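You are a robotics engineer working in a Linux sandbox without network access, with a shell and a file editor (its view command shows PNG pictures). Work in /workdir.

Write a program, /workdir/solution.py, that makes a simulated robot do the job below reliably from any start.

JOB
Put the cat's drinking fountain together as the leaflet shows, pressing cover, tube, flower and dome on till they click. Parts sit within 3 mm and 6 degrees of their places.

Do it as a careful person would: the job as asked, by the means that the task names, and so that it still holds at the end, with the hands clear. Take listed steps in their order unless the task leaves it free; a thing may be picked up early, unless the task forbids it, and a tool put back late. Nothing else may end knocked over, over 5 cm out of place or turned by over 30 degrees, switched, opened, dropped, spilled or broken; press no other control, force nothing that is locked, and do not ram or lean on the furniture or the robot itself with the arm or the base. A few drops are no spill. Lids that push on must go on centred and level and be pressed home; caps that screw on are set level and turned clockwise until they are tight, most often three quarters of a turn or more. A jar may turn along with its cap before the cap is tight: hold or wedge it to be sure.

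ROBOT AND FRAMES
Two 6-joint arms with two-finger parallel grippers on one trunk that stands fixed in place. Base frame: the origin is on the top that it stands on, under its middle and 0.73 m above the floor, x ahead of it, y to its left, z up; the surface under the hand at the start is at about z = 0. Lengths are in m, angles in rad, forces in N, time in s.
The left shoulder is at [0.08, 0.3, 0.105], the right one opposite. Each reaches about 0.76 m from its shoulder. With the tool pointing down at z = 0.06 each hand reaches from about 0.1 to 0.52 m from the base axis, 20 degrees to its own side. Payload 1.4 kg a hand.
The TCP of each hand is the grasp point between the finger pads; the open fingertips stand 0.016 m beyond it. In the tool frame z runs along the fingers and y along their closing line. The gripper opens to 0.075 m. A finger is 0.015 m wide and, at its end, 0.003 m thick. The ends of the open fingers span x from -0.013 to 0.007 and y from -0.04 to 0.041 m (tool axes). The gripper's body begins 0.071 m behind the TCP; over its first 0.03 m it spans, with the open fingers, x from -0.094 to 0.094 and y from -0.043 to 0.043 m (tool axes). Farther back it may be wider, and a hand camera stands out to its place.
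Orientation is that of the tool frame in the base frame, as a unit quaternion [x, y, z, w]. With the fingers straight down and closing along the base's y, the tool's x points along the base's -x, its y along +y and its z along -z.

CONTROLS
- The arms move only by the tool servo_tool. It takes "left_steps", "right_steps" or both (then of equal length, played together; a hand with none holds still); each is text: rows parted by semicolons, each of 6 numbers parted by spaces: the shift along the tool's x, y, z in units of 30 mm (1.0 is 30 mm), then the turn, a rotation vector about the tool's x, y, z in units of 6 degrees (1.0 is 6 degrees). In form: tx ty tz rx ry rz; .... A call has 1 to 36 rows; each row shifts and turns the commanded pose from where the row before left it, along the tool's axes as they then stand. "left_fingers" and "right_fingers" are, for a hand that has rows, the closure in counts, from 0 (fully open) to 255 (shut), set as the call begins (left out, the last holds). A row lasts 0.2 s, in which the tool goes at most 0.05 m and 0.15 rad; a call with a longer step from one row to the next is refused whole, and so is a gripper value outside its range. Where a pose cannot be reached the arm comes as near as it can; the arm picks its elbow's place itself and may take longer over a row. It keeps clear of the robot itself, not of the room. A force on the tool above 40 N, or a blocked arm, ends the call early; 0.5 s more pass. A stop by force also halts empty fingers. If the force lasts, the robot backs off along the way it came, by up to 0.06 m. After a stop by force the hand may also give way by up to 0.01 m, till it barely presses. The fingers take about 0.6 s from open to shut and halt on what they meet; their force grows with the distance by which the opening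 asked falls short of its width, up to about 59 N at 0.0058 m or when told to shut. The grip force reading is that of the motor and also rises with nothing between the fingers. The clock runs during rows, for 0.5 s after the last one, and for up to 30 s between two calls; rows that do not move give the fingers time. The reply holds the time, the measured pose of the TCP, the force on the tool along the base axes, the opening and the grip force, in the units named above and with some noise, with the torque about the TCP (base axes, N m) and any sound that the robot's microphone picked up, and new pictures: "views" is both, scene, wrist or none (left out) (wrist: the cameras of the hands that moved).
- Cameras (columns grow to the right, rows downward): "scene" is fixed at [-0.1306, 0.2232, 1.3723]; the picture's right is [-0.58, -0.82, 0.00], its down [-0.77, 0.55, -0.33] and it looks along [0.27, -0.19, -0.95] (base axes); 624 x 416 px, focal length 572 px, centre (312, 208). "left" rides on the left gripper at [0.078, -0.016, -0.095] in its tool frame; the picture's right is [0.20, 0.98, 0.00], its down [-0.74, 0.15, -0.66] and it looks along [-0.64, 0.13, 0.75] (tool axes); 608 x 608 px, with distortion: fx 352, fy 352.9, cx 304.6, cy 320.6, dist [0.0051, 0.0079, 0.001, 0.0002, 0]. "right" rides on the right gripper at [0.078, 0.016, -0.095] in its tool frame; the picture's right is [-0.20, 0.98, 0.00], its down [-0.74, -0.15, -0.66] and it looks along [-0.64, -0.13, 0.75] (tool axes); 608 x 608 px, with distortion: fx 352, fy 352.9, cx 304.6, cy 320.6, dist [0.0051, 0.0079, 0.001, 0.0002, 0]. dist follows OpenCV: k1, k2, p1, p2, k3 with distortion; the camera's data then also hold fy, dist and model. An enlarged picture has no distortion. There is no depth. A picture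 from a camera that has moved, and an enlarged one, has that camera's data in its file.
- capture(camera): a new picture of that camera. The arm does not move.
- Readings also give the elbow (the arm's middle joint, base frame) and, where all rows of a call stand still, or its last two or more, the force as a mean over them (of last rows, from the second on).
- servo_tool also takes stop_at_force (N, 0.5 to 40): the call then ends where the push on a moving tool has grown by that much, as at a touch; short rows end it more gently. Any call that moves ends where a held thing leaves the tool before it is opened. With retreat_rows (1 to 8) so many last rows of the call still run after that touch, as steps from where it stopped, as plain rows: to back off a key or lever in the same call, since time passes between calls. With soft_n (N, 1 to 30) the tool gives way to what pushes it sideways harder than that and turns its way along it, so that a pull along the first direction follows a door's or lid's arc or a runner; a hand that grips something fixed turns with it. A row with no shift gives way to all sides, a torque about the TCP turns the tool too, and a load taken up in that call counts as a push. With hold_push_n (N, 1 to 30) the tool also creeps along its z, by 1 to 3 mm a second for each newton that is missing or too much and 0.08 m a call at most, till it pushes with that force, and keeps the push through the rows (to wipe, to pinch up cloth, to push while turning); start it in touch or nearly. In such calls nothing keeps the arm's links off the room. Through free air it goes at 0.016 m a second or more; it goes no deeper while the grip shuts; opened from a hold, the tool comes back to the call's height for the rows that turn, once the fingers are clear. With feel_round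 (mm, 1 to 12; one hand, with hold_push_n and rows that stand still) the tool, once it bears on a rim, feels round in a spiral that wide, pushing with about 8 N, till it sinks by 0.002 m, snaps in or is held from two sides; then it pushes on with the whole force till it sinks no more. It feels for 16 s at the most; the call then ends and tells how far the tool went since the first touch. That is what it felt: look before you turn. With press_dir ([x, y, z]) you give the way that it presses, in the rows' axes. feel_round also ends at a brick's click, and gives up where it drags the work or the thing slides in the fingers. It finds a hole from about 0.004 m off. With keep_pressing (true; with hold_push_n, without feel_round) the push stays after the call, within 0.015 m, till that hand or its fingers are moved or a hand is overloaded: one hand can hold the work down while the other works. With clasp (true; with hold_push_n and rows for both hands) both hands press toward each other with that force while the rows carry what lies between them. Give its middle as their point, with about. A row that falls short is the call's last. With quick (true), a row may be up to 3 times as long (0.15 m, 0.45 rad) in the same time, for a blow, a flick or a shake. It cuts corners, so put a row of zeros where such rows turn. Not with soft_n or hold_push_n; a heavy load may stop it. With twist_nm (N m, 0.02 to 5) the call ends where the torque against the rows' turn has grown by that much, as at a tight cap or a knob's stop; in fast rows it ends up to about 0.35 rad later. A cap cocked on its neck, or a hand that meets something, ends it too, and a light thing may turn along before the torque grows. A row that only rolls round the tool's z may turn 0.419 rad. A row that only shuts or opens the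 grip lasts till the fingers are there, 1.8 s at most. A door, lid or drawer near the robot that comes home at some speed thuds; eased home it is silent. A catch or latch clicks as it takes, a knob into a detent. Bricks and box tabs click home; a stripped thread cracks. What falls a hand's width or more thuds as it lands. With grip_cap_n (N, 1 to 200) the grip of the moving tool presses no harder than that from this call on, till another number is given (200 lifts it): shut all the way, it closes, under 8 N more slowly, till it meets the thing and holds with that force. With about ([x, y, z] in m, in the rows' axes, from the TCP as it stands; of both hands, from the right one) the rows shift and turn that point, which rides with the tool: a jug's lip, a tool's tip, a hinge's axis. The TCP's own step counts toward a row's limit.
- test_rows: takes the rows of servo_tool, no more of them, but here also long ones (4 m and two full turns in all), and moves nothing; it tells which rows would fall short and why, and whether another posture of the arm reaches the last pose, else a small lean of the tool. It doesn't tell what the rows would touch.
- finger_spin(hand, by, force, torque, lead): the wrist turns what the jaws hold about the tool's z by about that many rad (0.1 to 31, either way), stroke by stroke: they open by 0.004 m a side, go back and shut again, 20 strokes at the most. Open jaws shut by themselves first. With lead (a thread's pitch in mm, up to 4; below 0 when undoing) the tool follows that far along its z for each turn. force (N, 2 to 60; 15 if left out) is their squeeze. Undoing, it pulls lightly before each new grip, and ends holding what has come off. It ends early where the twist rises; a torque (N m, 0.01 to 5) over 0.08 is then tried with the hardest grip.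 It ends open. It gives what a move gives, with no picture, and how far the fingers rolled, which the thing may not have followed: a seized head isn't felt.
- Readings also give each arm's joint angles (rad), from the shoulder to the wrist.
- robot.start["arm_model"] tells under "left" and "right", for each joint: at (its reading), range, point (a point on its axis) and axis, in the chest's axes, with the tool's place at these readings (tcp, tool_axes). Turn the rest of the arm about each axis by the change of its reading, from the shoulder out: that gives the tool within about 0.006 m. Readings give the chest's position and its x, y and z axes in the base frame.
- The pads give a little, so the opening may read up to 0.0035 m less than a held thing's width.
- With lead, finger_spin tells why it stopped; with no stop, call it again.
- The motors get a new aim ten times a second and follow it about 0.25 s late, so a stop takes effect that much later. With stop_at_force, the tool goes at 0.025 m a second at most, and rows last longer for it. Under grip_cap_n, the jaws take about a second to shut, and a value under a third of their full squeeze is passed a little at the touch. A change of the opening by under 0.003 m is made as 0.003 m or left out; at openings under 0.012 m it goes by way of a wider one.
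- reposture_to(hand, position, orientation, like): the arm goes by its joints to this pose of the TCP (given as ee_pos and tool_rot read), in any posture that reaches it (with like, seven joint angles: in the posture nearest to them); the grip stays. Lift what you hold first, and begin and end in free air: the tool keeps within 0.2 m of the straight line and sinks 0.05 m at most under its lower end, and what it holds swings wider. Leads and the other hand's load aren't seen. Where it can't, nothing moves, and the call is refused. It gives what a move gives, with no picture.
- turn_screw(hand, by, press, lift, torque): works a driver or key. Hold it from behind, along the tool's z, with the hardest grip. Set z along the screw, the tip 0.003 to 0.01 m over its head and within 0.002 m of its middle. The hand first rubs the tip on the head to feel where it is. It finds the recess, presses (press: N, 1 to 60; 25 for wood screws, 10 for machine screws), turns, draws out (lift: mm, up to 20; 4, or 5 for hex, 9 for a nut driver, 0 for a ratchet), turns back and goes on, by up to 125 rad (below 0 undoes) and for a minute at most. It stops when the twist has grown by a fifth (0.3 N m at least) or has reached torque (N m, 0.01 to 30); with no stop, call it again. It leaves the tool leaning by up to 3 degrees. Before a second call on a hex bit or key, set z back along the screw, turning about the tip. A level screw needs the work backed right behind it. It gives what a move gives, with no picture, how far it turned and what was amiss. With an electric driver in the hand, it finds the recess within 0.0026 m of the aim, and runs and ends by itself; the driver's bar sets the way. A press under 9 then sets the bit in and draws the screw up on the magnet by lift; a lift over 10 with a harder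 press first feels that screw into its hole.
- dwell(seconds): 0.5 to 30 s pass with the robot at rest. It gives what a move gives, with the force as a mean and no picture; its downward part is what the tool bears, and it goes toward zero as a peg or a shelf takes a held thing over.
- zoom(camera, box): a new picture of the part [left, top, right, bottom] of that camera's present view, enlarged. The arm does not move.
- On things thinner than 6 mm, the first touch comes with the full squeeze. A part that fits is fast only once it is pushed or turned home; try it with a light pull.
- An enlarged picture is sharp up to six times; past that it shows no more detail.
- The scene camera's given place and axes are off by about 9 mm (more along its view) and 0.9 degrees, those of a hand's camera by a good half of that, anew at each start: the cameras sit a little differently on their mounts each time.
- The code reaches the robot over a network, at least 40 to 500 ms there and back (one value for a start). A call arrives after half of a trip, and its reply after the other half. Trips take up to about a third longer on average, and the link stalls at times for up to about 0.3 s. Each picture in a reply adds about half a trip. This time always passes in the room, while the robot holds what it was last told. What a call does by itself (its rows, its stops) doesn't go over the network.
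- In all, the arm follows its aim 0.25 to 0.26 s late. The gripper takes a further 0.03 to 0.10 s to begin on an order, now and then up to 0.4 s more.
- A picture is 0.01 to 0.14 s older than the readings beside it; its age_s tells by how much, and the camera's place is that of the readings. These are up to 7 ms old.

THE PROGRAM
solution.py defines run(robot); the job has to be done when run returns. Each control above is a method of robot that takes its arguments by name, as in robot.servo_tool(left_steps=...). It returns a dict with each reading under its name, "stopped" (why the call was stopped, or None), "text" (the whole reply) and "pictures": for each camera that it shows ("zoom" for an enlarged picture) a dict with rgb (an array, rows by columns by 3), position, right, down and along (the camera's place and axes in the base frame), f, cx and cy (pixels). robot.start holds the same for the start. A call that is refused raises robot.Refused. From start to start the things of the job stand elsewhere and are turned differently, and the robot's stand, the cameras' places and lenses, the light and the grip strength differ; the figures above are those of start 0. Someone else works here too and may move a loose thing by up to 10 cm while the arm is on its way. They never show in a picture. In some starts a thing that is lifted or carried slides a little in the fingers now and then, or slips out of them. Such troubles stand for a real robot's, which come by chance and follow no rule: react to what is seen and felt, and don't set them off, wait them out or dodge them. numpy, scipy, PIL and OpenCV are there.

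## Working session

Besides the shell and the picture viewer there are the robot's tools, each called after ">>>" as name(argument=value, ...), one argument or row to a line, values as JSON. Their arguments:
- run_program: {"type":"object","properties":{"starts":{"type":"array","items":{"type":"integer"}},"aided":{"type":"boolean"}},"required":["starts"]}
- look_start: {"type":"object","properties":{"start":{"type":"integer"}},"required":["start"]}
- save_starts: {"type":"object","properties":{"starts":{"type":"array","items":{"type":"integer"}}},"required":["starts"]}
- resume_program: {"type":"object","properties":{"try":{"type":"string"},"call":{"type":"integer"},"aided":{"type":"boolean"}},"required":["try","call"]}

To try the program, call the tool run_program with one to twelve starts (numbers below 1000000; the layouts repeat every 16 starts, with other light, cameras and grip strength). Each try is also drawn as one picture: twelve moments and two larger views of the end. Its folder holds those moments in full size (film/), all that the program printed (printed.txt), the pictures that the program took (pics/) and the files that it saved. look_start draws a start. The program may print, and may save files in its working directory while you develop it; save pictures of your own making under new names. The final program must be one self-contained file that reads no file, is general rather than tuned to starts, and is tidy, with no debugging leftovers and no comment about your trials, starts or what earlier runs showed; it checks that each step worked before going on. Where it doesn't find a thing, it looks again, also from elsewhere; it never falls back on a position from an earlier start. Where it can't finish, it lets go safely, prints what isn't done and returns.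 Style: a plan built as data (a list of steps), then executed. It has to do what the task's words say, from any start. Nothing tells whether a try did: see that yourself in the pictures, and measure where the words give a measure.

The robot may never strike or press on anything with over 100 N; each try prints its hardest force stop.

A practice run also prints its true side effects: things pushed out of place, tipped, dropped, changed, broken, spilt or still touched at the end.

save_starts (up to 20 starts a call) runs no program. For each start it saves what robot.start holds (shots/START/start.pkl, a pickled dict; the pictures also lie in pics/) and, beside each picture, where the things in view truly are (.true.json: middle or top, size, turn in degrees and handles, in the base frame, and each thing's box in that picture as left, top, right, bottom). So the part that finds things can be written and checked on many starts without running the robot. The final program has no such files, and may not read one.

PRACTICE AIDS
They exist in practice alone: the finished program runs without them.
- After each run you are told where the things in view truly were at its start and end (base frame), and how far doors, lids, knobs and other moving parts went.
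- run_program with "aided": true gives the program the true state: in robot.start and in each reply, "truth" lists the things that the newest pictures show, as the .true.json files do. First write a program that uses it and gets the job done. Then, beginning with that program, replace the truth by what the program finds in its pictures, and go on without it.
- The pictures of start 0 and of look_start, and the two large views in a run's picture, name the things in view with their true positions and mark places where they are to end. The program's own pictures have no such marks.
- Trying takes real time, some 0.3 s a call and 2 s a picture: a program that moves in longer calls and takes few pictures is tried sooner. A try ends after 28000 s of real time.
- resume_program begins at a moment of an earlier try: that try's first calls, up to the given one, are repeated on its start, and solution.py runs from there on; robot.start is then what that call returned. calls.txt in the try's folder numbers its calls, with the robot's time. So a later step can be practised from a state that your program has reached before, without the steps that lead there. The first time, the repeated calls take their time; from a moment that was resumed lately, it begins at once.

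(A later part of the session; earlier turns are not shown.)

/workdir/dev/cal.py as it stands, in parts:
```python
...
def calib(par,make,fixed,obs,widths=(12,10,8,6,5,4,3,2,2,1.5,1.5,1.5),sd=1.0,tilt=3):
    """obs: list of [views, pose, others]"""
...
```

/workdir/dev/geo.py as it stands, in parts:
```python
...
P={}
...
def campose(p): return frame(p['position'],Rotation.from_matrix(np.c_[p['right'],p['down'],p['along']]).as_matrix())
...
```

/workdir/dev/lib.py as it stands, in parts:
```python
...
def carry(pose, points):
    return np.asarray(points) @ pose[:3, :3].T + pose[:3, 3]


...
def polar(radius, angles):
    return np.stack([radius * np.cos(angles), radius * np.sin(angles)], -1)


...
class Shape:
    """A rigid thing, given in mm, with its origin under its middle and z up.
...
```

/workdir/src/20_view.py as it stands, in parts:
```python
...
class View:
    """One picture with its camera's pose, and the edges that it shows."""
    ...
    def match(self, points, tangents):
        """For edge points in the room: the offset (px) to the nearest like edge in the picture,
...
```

View /workdir/pics/a.png

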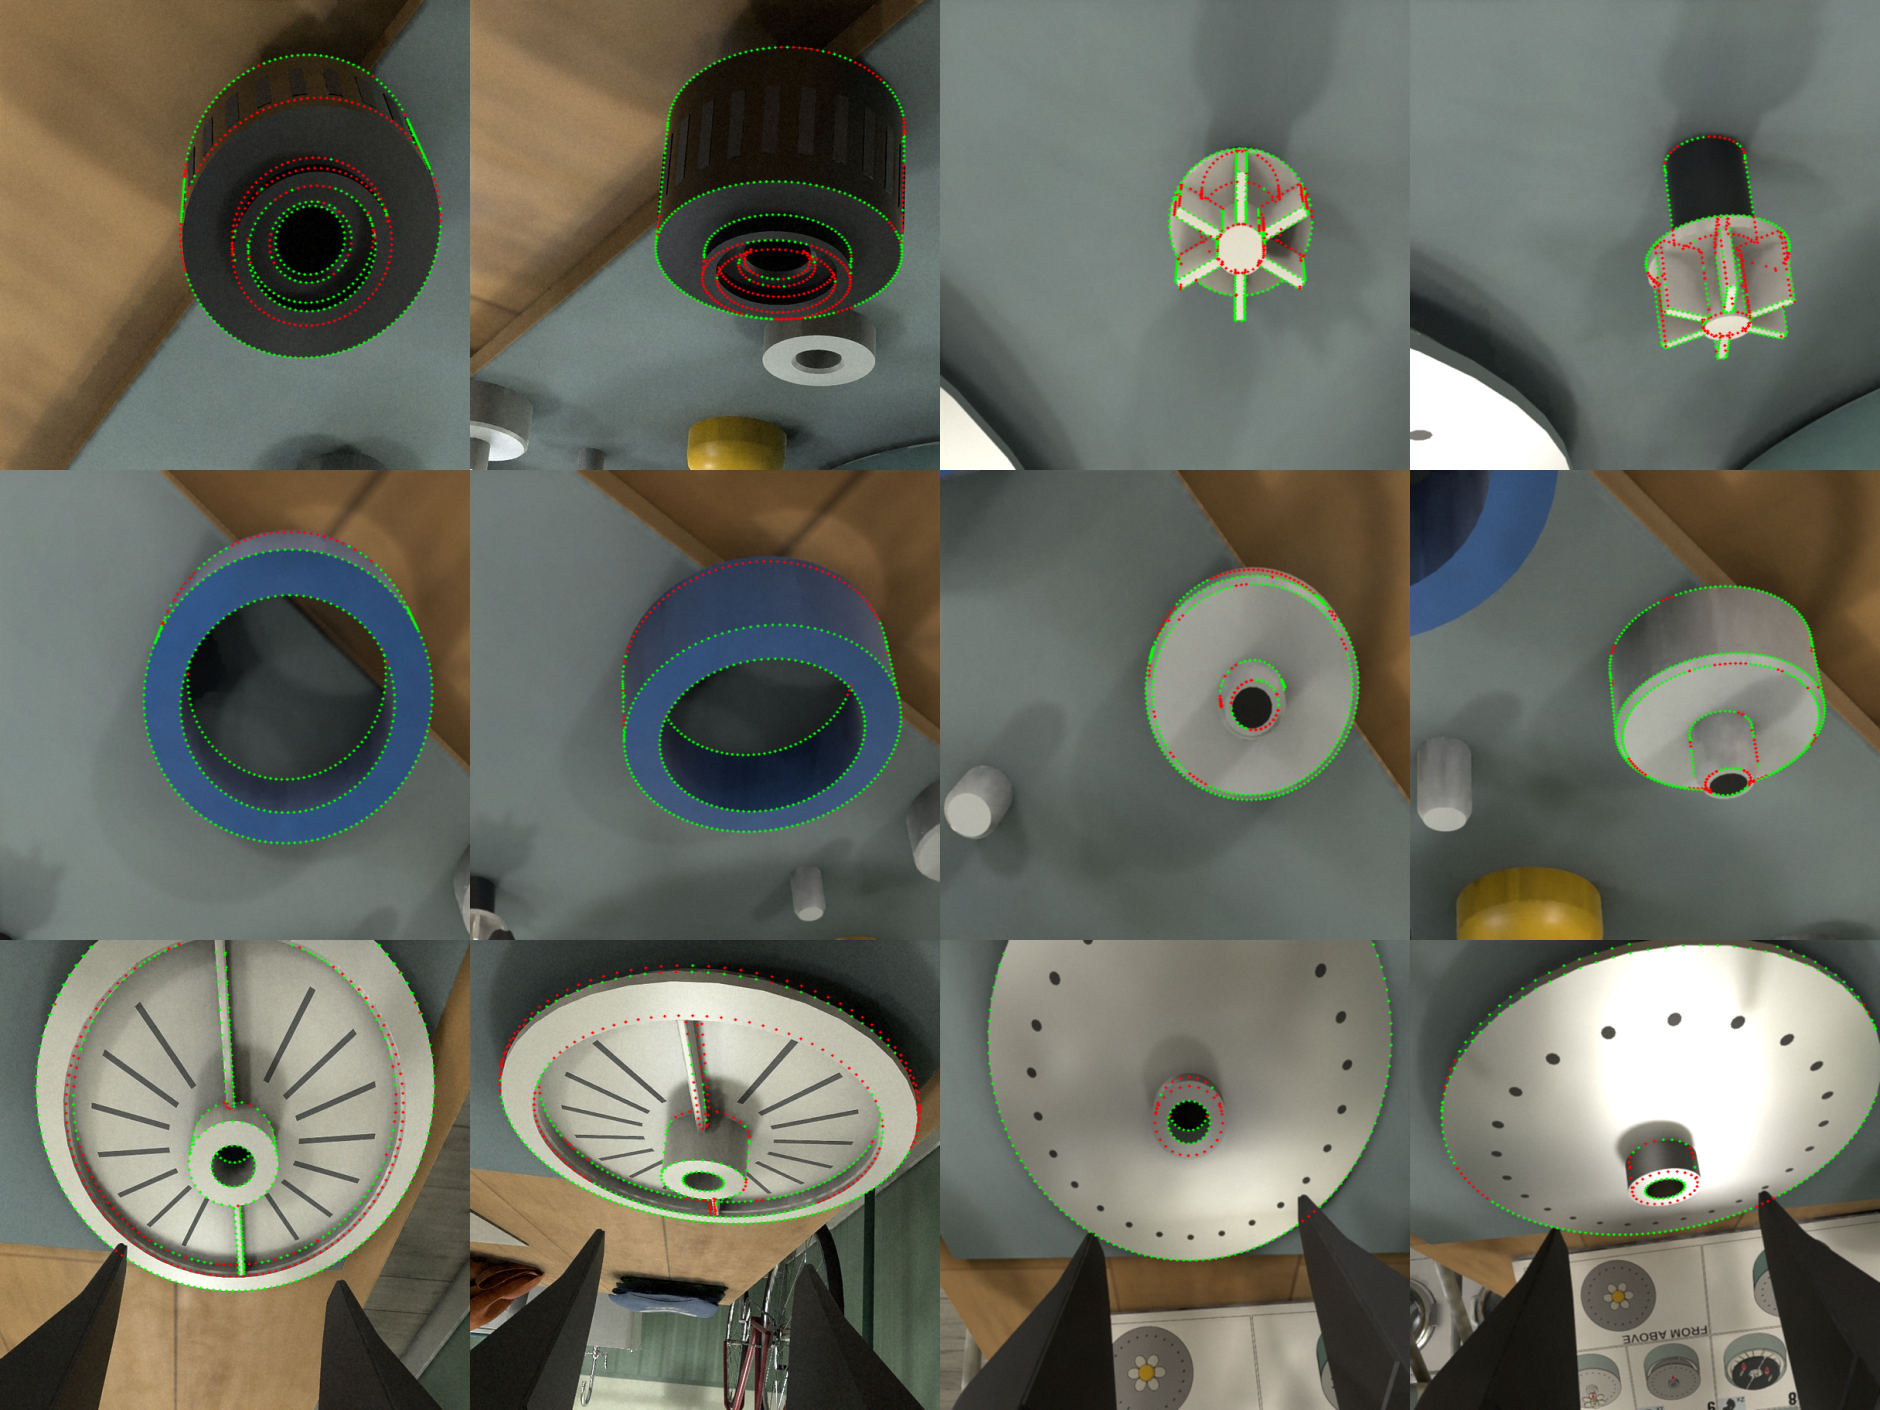

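```bash
cd /workdir/dev; cat >> cal.py <<'EOF'
from scipy.ndimage import maximum_filter
def votes(obs,rr,zz,tol=0.7,n=72):
    a=np.linspace(0,2*np.pi,n,endpoint=False); R,Zz=np.meshgrid(rr,zz); tot=[]
    for o in obs:
        T=o[1]
        for v in o[0]:
            P_=np.concatenate([R[...,None,None]*polar(1,a),np.broadcast_to(Zz[...,None,None],R.shape+(n,1))],-1).reshape(-1,3)*MM
            Tn=np.tile(np.c_[polar(1,a+np.pi/2),0*a],(R.size,1))
            off,d,_=v.match(carry(T,P_),Tn@T[:3,:3].T); tot.append(np.exp(-.5*(d/tol)**2).reshape(R.shape+(n,)).mean(-1))
    return np.array(tot)
def peaks(obs,rr,zz,top=12,**kw):
    V=votes(obs,rr,zz,**kw); S=V.mean(0); k=np.argwhere((S==maximum_filter(S,5))); k=k[np.argsort(-S[k[:,0],k[:,1]])][:top]
    print('   ',' '.join('(%.1f,%.1f:%.2f)'%(rr[j],zz[i],S[i,j]) for i,j in k)); return S
EOF
cat > t6.py <<'EOF'
from cal import *
L=pickle.load(open('../runs/006_start5/log.pkl','rb')); poses=pickle.load(open('poses6.pkl','rb'))
S={
'cordless pump':((13,15),dict(R=21,h=25.5),lambda p:Shape([(0,0),(p['R'],0),(p['R'],p['h']),(0,p['h'])]),(3,22),(-1,31)),
'foam ring':((31,33),dict(R=29,H=19,r=21.6),lambda p:Shape([(p['r'],0),(p['R'],0),(p['R'],p['H']),(p['r'],p['H'])],faint=(0,)),(20,30),(-1,20)),
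'impeller cover':((39,41),dict(R=16.5,h=13,r=15.5,H=14),lambda p:Shape([(0,0),(p['R'],0),(p['R'],p['h']),(p['r'],p['H']),(0,p['H'])]),(2,17),(-1,26)),
'flower dome':((43,45),)+P['flower dome'][:2]+((10,17),(-1,19)),
'filter dish':((3,5),dict(R=83.5,h=11,r=9.3,H=25,rh=19),lambda p:Shape([(p['r'],9),(p['R'],9),(p['R'],p['h']),(p['rh'],p['h']),(p['rh'],p['H']),(p['r'],p['H'])],faint=(0,1,3)),(7,85),(-2,27)),
'drinking plate':((23,25),dict(R=90,h=9,r=9.3,H=24),lambda p:Shape([(p['r'],7),(p['R'],7),(p['R'],p['h']),(15,p['h']),(15,p['H']),(p['r'],p['H'])],faint=(0,1,3,4)),(7,91),(-2,26)),
'impeller':((27,29),dict(rm=5.15,h1=13.9,h2=15,R=9,H=24.5,rh=3,w=1.2,Rv=8.9),P['impeller'][1],(2,10),(-1,26)),
}
for n,(I,par,mk_,rr,zz) in S.items():
    obs=[[[View(L[i]['pic'],campose(L[i]['pic']))],poses[i],[]] for i in I]; print(n)
    par=calib(par,mk_,['R']+(['H'] if n in('filter dish','drinking plate') else []),obs,widths=(20,16,12,10,8,6,5,4,3,2,2,1.5,1.5))
    st=0.1 if rr[1]<40 else 0.25
    peaks(obs,np.arange(*rr,st),np.arange(*zz,2*st),n=48,top=14)
EOF
python3 t6.py
```

```text
cordless pump
   h=24.62(0.05) [0.71 0.78]
    (21.0,24.6:0.71) (10.3,27.6:0.48) (5.5,25.8:0.43) (5.7,23.6:0.40) (6.5,26.8:0.38) (21.0,-0.0:0.36) (10.0,30.0:0.32) (12.3,27.4:0.32) (11.1,24.0:0.31) (10.3,24.6:0.29) (6.8,24.6:0.29) (10.2,26.0:0.28) (5.0,24.2:0.28) (12.4,24.4:0.28)
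foam ring
   H=19.01(0.05), r=21.61(0.01) [0.94 0.96]
    (29.0,19.0:0.98) (21.6,19.0:0.98) (21.7,1.4:0.43) (29.0,-0.0:0.38) (21.1,16.2:0.17) (20.6,4.2:0.17) (20.2,5.0:0.17) (29.3,2.2:0.17) (20.0,5.8:0.16) (20.7,14.6:0.16) (20.2,17.2:0.16) (29.7,1.0:0.13) (22.7,11.2:0.12) (21.1,4.8:0.12)
impeller cover
   h=13.01(0.03), r=15.47(0.01), H=14.03(0.04) [0.77 0.8 ]
    (16.5,13.0:0.79) (15.5,14.0:0.70) (2.9,24.2:0.61) (4.0,24.0:0.53) (5.0,14.0:0.44) (2.7,25.0:0.32) (16.5,-0.0:0.30) (3.2,23.4:0.27) (15.9,12.4:0.27) (4.3,23.2:0.26) (4.2,25.2:0.26) (16.1,14.6:0.25) (4.7,22.8:0.24) (4.4,13.4:0.24)
flower dome
   h1=8.62(0.04), r2=11.96(0.62), h2=13.69(0.79), r3=7.00(1.00), h3=17.30(1.00), H=18.00(1.00) [0.72 0.53]
    (16.0,8.6:0.38) (16.0,-0.2:0.33) (15.3,11.0:0.30) (15.6,10.2:0.28) (12.8,12.6:0.19) (13.1,12.4:0.19) (16.5,9.0:0.18) (16.9,6.2:0.17) (16.6,0.6:0.17) (16.9,9.4:0.16) (16.5,7.2:0.15) (16.6,4.0:0.15) (16.3,5.2:0.15) (14.6,11.4:0.14)
filter dish
   h=13.96(0.06), r=9.38(0.05), rh=19.02(0.04) [0.96 0.95]
    (9.5,25.0:0.91) (19.0,25.0:0.87) (83.5,14.0:0.86) (73.0,14.0:0.79) (71.8,10.0:0.57) (72.0,3.5:0.42) (19.0,4.0:0.32) (68.5,19.5:0.26) (66.8,16.5:0.26) (70.0,15.0:0.24) (70.8,15.0:0.24) (78.8,7.0:0.23) (79.5,6.5:0.23) (69.0,15.5:0.23)
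drinking plate
   h=9.97(0.09), r=9.24(0.05) [0.91 0.87]
    (9.2,24.0:0.95) (17.0,24.0:0.79) (90.0,10.0:0.78) (17.0,10.0:0.42) (7.0,15.0:0.27) (9.2,8.5:0.26) (8.0,18.5:0.23) (18.8,19.0:0.23) (16.2,5.5:0.22) (10.8,20.0:0.21) (10.2,5.0:0.19) (16.2,20.0:0.19) (19.0,23.0:0.18) (13.5,21.5:0.18)
impeller
   rm=5.16(0.02), h1=13.68(0.06), h2=13.68(0.06), H=23.03(0.06), rh=2.91(0.01), w=1.22(0.01), Rv=8.83(0.01) [0.59 0.56]
    (3.0,23.6:0.69) (9.0,13.6:0.49) (8.9,15.2:0.29) (8.6,13.4:0.21) (5.1,-0.0:0.19) (2.3,12.0:0.19) (4.3,19.6:0.18) (5.7,0.6:0.17) (2.3,9.2:0.16) (2.3,11.2:0.16) (3.5,25.8:0.15) (8.4,17.8:0.15) (9.5,15.6:0.15) (4.7,-1.0:0.15)
```

```bash
cd /workdir && ls -la . src dev runs && wc -l src/* dev/*.py
```

```text
.:
total 72
drwxr-xr-x  8 agent agent  4096 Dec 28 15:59 .
drwxr-xr-x 22 root  root   4096 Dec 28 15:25 ..
-rw-r--r--  1 agent agent 21933 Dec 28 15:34 all.txt
-rwxr-xr-x  1 agent agent   163 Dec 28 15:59 build.sh
drwxr-xr-x  2 agent agent  4096 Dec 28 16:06 dev
drwxr-xr-x  2 agent agent  4096 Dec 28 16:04 pics
drwxr-xr-x 13 agent agent  4096 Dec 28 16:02 runs
drwxr-xr-x 18 agent agent  4096 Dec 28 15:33 shots
-rw-r--r--  1 agent agent  5843 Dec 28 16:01 solution.py
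drwxr-xr-x  2 agent agent  4096 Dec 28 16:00 src
drwxr-xr-x  3 agent agent  4096 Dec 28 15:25 start0

dev:
total 88
drwxr-xr-x 2 agent agent  4096 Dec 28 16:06 .
drwxr-xr-x 8 agent agent  4096 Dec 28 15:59 ..
-rw-r--r-- 1 agent agent   842 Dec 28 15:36 base.py
-rw-r--r-- 1 agent agent  2596 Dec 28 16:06 cal.py
-rw-r--r-- 1 agent agent  2016 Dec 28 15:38 exp.py
-rw-r--r-- 1 agent agent  3634 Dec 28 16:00 geo.py
-rw-r--r-- 1 agent agent  1581 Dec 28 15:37 kin.py
-rw-r--r-- 1 agent agent 17816 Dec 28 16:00 lib.py
-rw-r--r-- 1 agent agent   633 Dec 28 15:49 mont.py
-rw-r--r-- 1 agent agent  5445 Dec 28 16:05 mounts.pkl
-rw-r--r-- 1 agent agent  3362 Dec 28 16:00 poses6.pkl
-rw-r--r-- 1 agent agent   851 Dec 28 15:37 t1.py
-rw-r--r-- 1 agent agent   718 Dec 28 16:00 t2.py
-rw-r--r-- 1 agent agent   934 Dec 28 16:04 t3.py
-rw-r--r-- 1 agent agent  3185 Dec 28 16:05 t4.py
-rw-r--r-- 1 agent agent   828 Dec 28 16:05 t5.py
-rw-r--r-- 1 agent agent  1445 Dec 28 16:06 t6.py

runs:
total 52
drwxr-xr-x 13 agent agent 4096 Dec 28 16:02 .
drwxr-xr-x  8 agent agent 4096 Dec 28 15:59 ..
drwxr-xr-x  4 agent agent 4096 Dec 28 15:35 002_start5
drwxr-xr-x  3 agent agent 4096 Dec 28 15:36 003_start11
drwxr-xr-x  4 agent agent 4096 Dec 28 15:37 004_start5
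drwxr-xr-x  4 agent agent 4096 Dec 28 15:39 005_start5
drwxr-xr-x  4 agent agent 4096 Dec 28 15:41 006_start5
drwxr-xr-x  4 agent agent 4096 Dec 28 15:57 007_start1
drwxr-xr-x  4 agent agent 4096 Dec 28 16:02 008_start1
drwxr-xr-x  4 agent agent 4096 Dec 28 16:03 008_start11
drwxr-xr-x  4 agent agent 4096 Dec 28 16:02 008_start3
drwxr-xr-x  4 agent agent 4096 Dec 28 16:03 008_start7
drwxr-xr-x  4 agent agent 4096 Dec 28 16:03 008_start8

src:
total 36
drwxr-xr-x 2 agent agent 4096 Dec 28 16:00 .
drwxr-xr-x 8 agent agent 4096 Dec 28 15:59 ..
-rw-r--r-- 1 agent agent 1999 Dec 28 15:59 00_head.py
-rw-r--r-- 1 agent agent 5152 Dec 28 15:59 10_shape.py
-rw-r--r-- 1 agent agent 6249 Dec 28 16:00 20_view.py
-rw-r--r-- 1 agent agent 4416 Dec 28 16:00 25_fit.py
   76 src/00_head.py
  104 src/10_shape.py
  122 src/20_view.py
   86 src/25_fit.py
   15 dev/base.py
   38 dev/cal.py
   32 dev/exp.py
   34 dev/geo.py
   29 dev/kin.py
  388 dev/lib.py
   10 dev/mont.py
   20 dev/t1.py
   13 dev/t2.py
   13 dev/t3.py
   55 dev/t4.py
   13 dev/t5.py
   16 dev/t6.py
 1064 total
```

```bash
cd /workdir && cat src/00_head.py src/10_shape.py
```

```text
"""Puts the cat's drinking fountain together, part by part, as its leaflet shows.

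The parts are found and measured in the hand cameras' pictures by fitting edge models
to them. Each part is picked up, measured again in the fingers, lined up over its seat,
set or pressed down and then checked. Lengths are in metres unless marked as mm.
"""
from dataclasses import dataclass

import cv2
import numpy as np
from scipy.spatial import cKDTree
from scipy.spatial.transform import Rotation

MM = 0.001
DEG = np.pi / 180
X, Y, Z = np.eye(3)


# ---------------------------------------------------------------- poses

def turn(vector):
    return cv2.Rodrigues(np.asarray(vector, float))[0]


def turn_vector(rotation):
    return Rotation.from_matrix(rotation).as_rotvec()


def frame(position=(0, 0, 0), rotation=np.eye(3)):
    pose = np.eye(4)
    pose[:3, :3], pose[:3, 3] = rotation, position
    return pose


def inverse(pose):
    return frame(-pose[:3, :3].T @ pose[:3, 3], pose[:3, :3].T)


def carry(pose, points):
    return np.asarray(points) @ pose[:3, :3].T + pose[:3, 3]


def unit(vector):
    return vector / (np.linalg.norm(vector, axis=-1, keepdims=True) + 1e-12)


def angle(a, b):
    return np.arctan2(np.linalg.norm(np.cross(a, b)), np.dot(a, b))


def swing(a, b):
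    """The shortest rotation that takes direction a to direction b."""
    return turn(unit(np.cross(a, b)) * angle(a, b))


def nudged(pose, step):
    """The pose shifted by step[:3] and turned in place by step[3:], in the outer axes."""
    return frame(pose[:3, 3] + step[:3], turn(step[3:]) @ pose[:3, :3])


def shifted(pose, shift):
    return frame(pose[:3, 3] + shift, pose[:3, :3])


def between(a, b):
    """The step that nudges pose a to pose b."""
    return np.r_[b[:3, 3] - a[:3, 3], turn_vector(b[:3, :3] @ a[:3, :3].T)]


def blend(a, b, share):
    return nudged(a, between(a, b) * share)


def polar(radius, angles):
    return np.stack([radius * np.cos(angles), radius * np.sin(angles)], -1)


# ---------------------------------------------------------------- shapes of things

class Raster:
    """A filled polygon (mm), a little shrunk, for quick inside tests."""
    CELL = 0.2

    def __init__(self, polygon):
        self.low = polygon.min(0) - 1
        size = ((polygon.max(0) + 1 - self.low) / self.CELL).astype(int) + 1
        cells = np.zeros(size[::-1], np.uint8)
        cv2.fillPoly(cells, [np.round((polygon - self.low) / self.CELL).astype(np.int32)], 1)
        self.cells = cv2.erode(cells, np.ones((5, 5), np.uint8)).astype(bool)

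    def holds(self, a, b):
        column = np.clip((a - self.low[0]) / self.CELL + 0.5, 0, self.cells.shape[1] - 1)
        row = np.clip((b - self.low[1]) / self.CELL + 0.5, 0, self.cells.shape[0] - 1)
        return self.cells[row.astype(int), column.astype(int)]


class Shape:
    """A rigid thing, given in mm, with its origin under its middle and z up.

    profile: closed outline (radius, z) of the turned body; faint: the indices of its corners
    that show no edge; slabs: upright prisms (polygon, bottom, top); marks: further lines;
    fold: how often the shape repeats in a full turn (0: it is round).
    """

    def __init__(self, profile=(), faint=(), slabs=(), marks=(), fold=0):
        self.fold = fold
        self.profile = np.array(profile, float).reshape(-1, 2)
        self.rings = [p for i, p in enumerate(self.profile) if p[0] > 0 and i not in faint]
        self.body = None
        if len(self.profile):
            self.body = Raster(np.where(self.profile == 0, [-1, 0], self.profile))
        self.slabs = [(Raster(np.array(p, float)), low, top) for p, low, top in slabs]
        self.lines = [np.array(mark, float) for mark in marks]
        for polygon, low, top in slabs:
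            loop = np.vstack([polygon, polygon[:1]])
            self.lines += [np.c_[loop, np.full(len(loop), z)] for z in (low, top)]
            sides = unit(np.diff(loop, axis=0))
            sharp = np.sum(sides * np.roll(sides, 1, 0), 1) < 0.5
            self.lines += [np.array([[*p, low], [*p, top]]) for p in loop[:-1][sharp]]
        around = np.linspace(0, 2 * np.pi, 24, endpoint=False)
        corners = [np.c_[polar(r, around), np.full(24, z)] for r, z in self.profile] + self.lines
        self.corners = np.vstack(corners) * MM
        self.radius = np.linalg.norm(self.corners[:, :2], axis=1).max()
        self.height = self.corners[:, 2].max()
        self.spacing = max(0.7, self.radius / MM / 22)
        self.fixed_edges = self._fixed_edges()

    def _along(self, line):
        lengths = np.linalg.norm(np.diff(line, axis=0), axis=1)
        ends = np.r_[0, np.cumsum(lengths)]
        count = max(2, int(ends[-1] / self.spacing))
        at = (np.arange(count) + 0.5) / count * ends[-1]
        piece = np.searchsorted(ends, at) - 1
        tangents = unit(np.diff(line, axis=0))[piece]
        return np.c_[line[piece] + tangents * (at - ends[piece])[:, None], tangents]

    def _fixed_edges(self):
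        edges = [self._along(line) for line in self.lines]
        for r, z in self.rings:
            count = max(24, int(2 * np.pi * r / self.spacing))
            a = np.linspace(0, 2 * np.pi, count, endpoint=False)
            edges.append(np.c_[polar(r, a), np.full(count, z), polar(1, a + np.pi / 2), 0 * a])
        return np.vstack(edges)

    def edges(self, eye):
        """Points and tangents of all edges and of the outlines as seen from eye."""
        eye = eye / MM
        edges = [self.fixed_edges]
        for (r0, z0), (r1, z1) in zip(self.profile, np.roll(self.profile, -1, 0)):
            if z1 - z0 < 1.4 or r0 == 0:
                continue
            cosine = (r0 + (r1 - r0) / (z1 - z0) * (eye[2] - z0)) / (np.hypot(*eye[:2]) + 1e-9)
            if abs(cosine) < 1:
                for a in np.arctan2(eye[1], eye[0]) + np.arccos(cosine) * np.array([-1, 1]):
                    edges.append(self._along(np.array([[*polar(r0, a), z0], [*polar(r1, a), z1]])))
        edges = np.vstack(edges)
        return edges[:, :3] * MM, edges[:, 3:]

    def holds(self, points):
        x, y, z = np.moveaxis(points / MM, -1, 0)
        inside = self.body.holds(np.hypot(x, y), z) if self.body else np.zeros(x.shape, bool)
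        for raster, low, top in self.slabs:
            level = (z > low + 0.2) & (z < top - 0.2)
            inside[level] |= raster.holds(x[level], y[level])
        return inside

    def hides(self, points, eye):
        """Which of the points lie behind this shape as seen from eye (all in its own frame)."""
        rays = eye - points
        with np.errstate(divide="ignore", invalid="ignore"):
            a = (self.corners.min(0) - points) / rays
            b = (self.corners.max(0) - points) / rays
        first = np.clip(np.nanmax(np.minimum(a, b), 1), 0, 1)
        last = np.clip(np.nanmin(np.maximum(a, b), 1), 0, 1)
        near = last > first
        shares = first[near, None] + (last - first)[near, None] * np.linspace(0, 1, 64)
        hidden = np.zeros(len(points), bool)
        hidden[near] = self.holds(points[near, None] + shares[..., None] * rays[near, None]).any(1)
        return hidden
```

```bash
cd /workdir && cat src/20_view.py src/25_fit.py
```

```text
# ---------------------------------------------------------------- pictures and model fitting

class View:
    """One picture with its camera's pose, and the edges that it shows."""
    BINS = 8

    def __init__(self, picture, pose):
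        self.pose = pose
        self.rgb = np.asarray(picture["rgb"], np.uint8)
        self.f = float(picture["f"])
        self.centre = np.array([picture["cx"], picture["cy"]]) - 0.5
        self.size = np.array(self.rgb.shape[1::-1])
        if "dist" in picture:
            lens, ideal = np.eye(3), np.diag([self.f, self.f, 1.0])
            lens[0, 0], lens[1, 1] = self.f, picture.get("fy", self.f)
            lens[:2, 2] = ideal[:2, 2] = self.centre
            maps = cv2.initUndistortRectifyMap(lens, np.asarray(picture["dist"], float), None,
                                               ideal, tuple(map(int, self.size)), cv2.CV_32FC1)
            self.rgb = cv2.remap(self.rgb, *maps, cv2.INTER_CUBIC, borderMode=cv2.BORDER_REPLICATE)
        self.blockers = []
        self._find_edges(0.8 if "dist" in picture else 1.2)
        self._gaps = None

    def _find_edges(self, blur):
        image = cv2.GaussianBlur(self.rgb.astype(np.float32), (0, 0), blur)
        grey = image.mean(2)
        layers = np.dstack([grey, 0.5 * (image[..., 0] - image[..., 2])])
        gx, gy = (cv2.Scharr(layers, cv2.CV_32F, *d, scale=1 / 32) for d in ((1, 0), (0, 1)))
        xx, yy, xy = (gx * gx).sum(2), (gy * gy).sum(2), (gx * gy).sum(2)
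        strength = np.sqrt(xx + yy)
        heading = 0.5 * np.arctan2(2 * xy, xx - yy)
        relative = strength / np.sqrt(cv2.GaussianBlur(grey, (0, 0), 3) + 10)
        level = 100 * relative / (np.percentile(relative[grey < 250], 30) + 0.002)
        level = np.minimum(level, 30000)
        found = cv2.Canny((level * np.cos(heading)).astype(np.int16),
                          (level * np.sin(heading)).astype(np.int16), 330, 600, L2gradient=True)
        found[:3], found[-3:], found[:, :3], found[:, -3:] = 0, 0, 0, 0
        rows, columns = np.nonzero(found)
        self.headings = heading[rows, columns]
        normals = polar(1, self.headings)
        pixels = np.c_[columns, rows].astype(np.float32)
        before, low, middle, high, after = (sample(strength, pixels + k * normals)
                                            for k in (-2.7 * blur, -1, 0, 1, 2.7 * blur))
        peak = np.clip(0.5 * (high - low) / np.maximum(2 * middle - low - high, 1e-6), -0.7, 0.7)
        crisp = np.minimum(before, after) < 0.42 * middle
        self.edge_points = (pixels + peak[:, None] * normals)[crisp]
        self.headings = self.headings[crisp]
        self.edge_tree = cKDTree(np.c_[self.edge_points, polar(3, 2 * self.headings)])

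    @property
    def gaps(self):
        """For each direction, every pixel's distance to the next edge that runs that way."""
        if self._gaps is None:
            self._gaps = np.empty((self.BINS, *self.size[::-1]), np.float32)
            for k in range(self.BINS):
                alike = np.cos(2 * (self.headings - k * np.pi / self.BINS)) > np.cos(48 * DEG)
                empty = np.ones(self.size[::-1], np.uint8)
                columns, rows = np.round(self.edge_points[alike]).astype(int).T
                empty[rows, columns] = 0
                self._gaps[k] = cv2.distanceTransform(empty, cv2.DIST_L2, 3)
        return self._gaps

    @property
    def eye(self):
        return self.pose[:3, 3]

    def project(self, points):
        local = (points - self.eye) @ self.pose[:3, :3]
        return self.centre + self.f * local[..., :2] / np.maximum(local[..., 2:], 0.01)

    def rays(self, pixels):
        flat = (np.asarray(pixels) - self.centre) / self.f
        return np.concatenate([flat, np.ones_like(flat[..., :1])], -1) @ self.pose[:3, :3].T

    def on_level(self, pixels, z):
        rays = self.rays(pixels)
        return self.eye + rays * ((z - self.eye[2]) / np.minimum(rays[..., 2:], -1e-3))

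    def contains(self, pixels, margin=4):
        return np.all((pixels > margin) & (pixels < self.size - 1 - margin), -1)

    def hidden(self, points, others=()):
        hidden = ~self.contains(self.project(points))
        for shape, pose in [*others, *self.blockers]:
            back = inverse(pose)
            hidden[~hidden] = shape.hides(carry(back, points[~hidden]), carry(back, self.eye))
        return hidden

    def visible_edges(self, shape, pose, others=()):
        """The edge points and tangents of a shape, in its own frame, that are in plain view."""
        points, tangents = shape.edges(carry(inverse(pose), self.eye))
        seen = ~self.hidden(carry(pose, points), [(shape, pose), *others])
        return points[seen], tangents[seen]

    def edge_normals(self, points, tangents):
        along = self.project(points + tangents * 1e-4) - self.project(points)
        return unit(along[..., ::-1] * [-1, 1])

    def match(self, points, tangents):
        """For edge points in the room: the offset (px) to the nearest like edge in the picture,
        the distance to it, and how the offset changes as the point moves."""
        pixels, normals = self.project(points), self.edge_normals(points, tangents)
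        headings = np.arctan2(normals[:, 1], normals[:, 0])
        _, nearest = self.edge_tree.query(np.c_[pixels, polar(3, 2 * headings)])
        apart = self.edge_points[nearest] - pixels
        offsets = np.sum(apart * normals, 1)
        aside = np.abs(apart[:, 0] * normals[:, 1] - apart[:, 1] * normals[:, 0])
        distance = np.hypot(offsets, np.maximum(aside - 1.5, 0))
        distance[np.cos(2 * (self.headings[nearest] - headings)) < 0.6] += 50
        depth = (points - self.eye) @ self.pose[:3, 2]
        slope = np.c_[self.f * normals, -np.sum((pixels - self.centre) * normals, 1)]
        return offsets, distance, slope / depth[:, None] @ self.pose[:3, :3].T


def sample(image, pixels):
    """Interpolated values of an image at the given (column, row) places."""
    count = len(pixels)
    padded = np.resize(np.asarray(pixels, np.float32), (count // 1000 + 1, 1000, 2))
    values = cv2.remap(image, padded, None, cv2.INTER_LINEAR, borderMode=cv2.BORDER_REPLICATE)
    return values.reshape(-1, *image.shape[2:])[:count]


@dataclass
class Fit:
    pose: np.ndarray
    support: float          # the share of the expected edges that the pictures show
    count: int              # how many edge points were expected in view
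    doubt: np.ndarray       # covariance of the pose


def doubt_of(shift, tilt, spin=0.0, axes=np.eye(3)):
    """The covariance of a pose from its spreads along and about the given axes."""
    spreads = np.r_[np.broadcast_to(shift, 3), np.broadcast_to(tilt, 2), spin] + 1e-6
    both = np.kron(np.eye(2), axes)
    return both @ np.diag(spreads ** 2) @ both.T


def edge_terms(view, points, tangents, pose):
    """Offsets and distances of model edges from the picture's, and their slopes by the pose."""
    placed = carry(pose, points)
    offsets, distance, slope = view.match(placed, tangents @ pose[:3, :3].T)
    return offsets, distance, np.c_[slope, np.cross(placed - pose[:3, 3], slope)]


def refine(views, shape, pose, prior, doubt, others=(), reach=5.0):
    """Pulls the model's edges onto the nearest edges of the pictures."""
    belief = np.linalg.inv(doubt)
    knowledge = belief
    for k, width in enumerate(np.r_[np.geomspace(reach, 1.5, 7), 1.5, 1.5]):
        if k % 4 == 0:
            edges = [view.visible_edges(shape, pose, others) for view in views]
            if sum(len(points) for points, _ in edges) < 12:
                return Fit(pose, 0.0, 0, doubt)
        terms = [edge_terms(view, *seen, pose) for view, seen in zip(views, edges) if len(seen[0])]
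        offsets, distance, slope = map(np.concatenate, zip(*terms))
        weights = np.maximum(1 - (distance / width) ** 2, 0) ** 2
        weights *= min(1, 60 / (weights.sum() + 1)) / (0.3 * width) ** 2
        knowledge = belief + slope.T @ (slope * weights[:, None])
        step = np.linalg.solve(knowledge, slope.T @ (weights * offsets) + belief @ between(pose, prior))
        pose = nudged(pose, step)
    support = np.mean(np.exp(-0.5 * distance ** 2))
    return Fit(pose, float(support), len(distance), np.linalg.inv(knowledge))


def search(view, shape, prior, doubt, others=(), keep=4, draws=1200):
    """Likely poses within the doubt round the prior, found by a swarm of trial poses."""
    random = np.random.default_rng(0)
    points, tangents = view.visible_edges(shape, prior, others)
    if len(points) < 12:
        return []
    chosen = random.permutation(len(points))[:130]
    points, tangents = points[chosen], tangents[chosen]
    slope = edge_terms(view, points, tangents, prior)[2]
    sensitivity, belief = slope.T @ slope / len(points), np.linalg.inv(doubt)
    normals = view.edge_normals(carry(prior, points), tangents @ prior[:3, :3].T)
    bins = np.round(np.arctan2(normals[:, 1], normals[:, 0]) / np.pi * View.BINS).astype(int)
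    arms = points @ prior[:3, :3].T
    steps = random.standard_normal((draws, 6)) @ np.linalg.cholesky(doubt).T
    widest = np.clip(np.sqrt(np.trace(sensitivity @ doubt)) / 3, 2.5, 14)
    for width in np.geomspace(widest, 1.8, 5):
        turns = Rotation.from_rotvec(steps[:, 3:]).as_matrix()
        pixels = view.project(arms @ turns.transpose(0, 2, 1) + (prior[:3, 3] + steps[:, :3])[:, None])
        columns, rows = np.moveaxis(np.clip(pixels + 0.5, 0, view.size - 1).astype(int), -1, 0)
        scores = np.mean(np.exp(-0.5 * (view.gaps[bins % View.BINS, rows, columns] / width) ** 2), 1)
        scores -= 0.004 * np.sum(steps @ belief * steps, 1)
        best = steps[np.argsort(-scores)[:draws // 12]]
        jitter = np.linalg.cholesky(np.linalg.inv(sensitivity / (0.4 * width) ** 2 + 4 * belief))
        steps = np.repeat(best, 12, 0)
        steps = np.vstack([best, steps + random.standard_normal(steps.shape) @ jitter.T])
    found = []
    for step in best:
        if all((step - other) @ sensitivity @ (step - other) > 2.5 ** 2 for other in found):
            found.append(step)
    return [nudged(prior, step) for step in found[:keep]]


def locate(views, shape, prior, doubt, others=(), keep=4):
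    """The best fit of a shape within the doubt round the prior; the first view leads."""
    starts = search(views[0], shape, prior, doubt, others, keep) or [prior]
    fits = [refine(views, shape, start, prior, doubt, others) for start in starts]
    belief = np.linalg.inv(doubt)

    def merit(fit):
        step = between(prior, fit.pose)
        return fit.support - 0.004 * step @ belief @ step
    return max(fits, key=merit)
```

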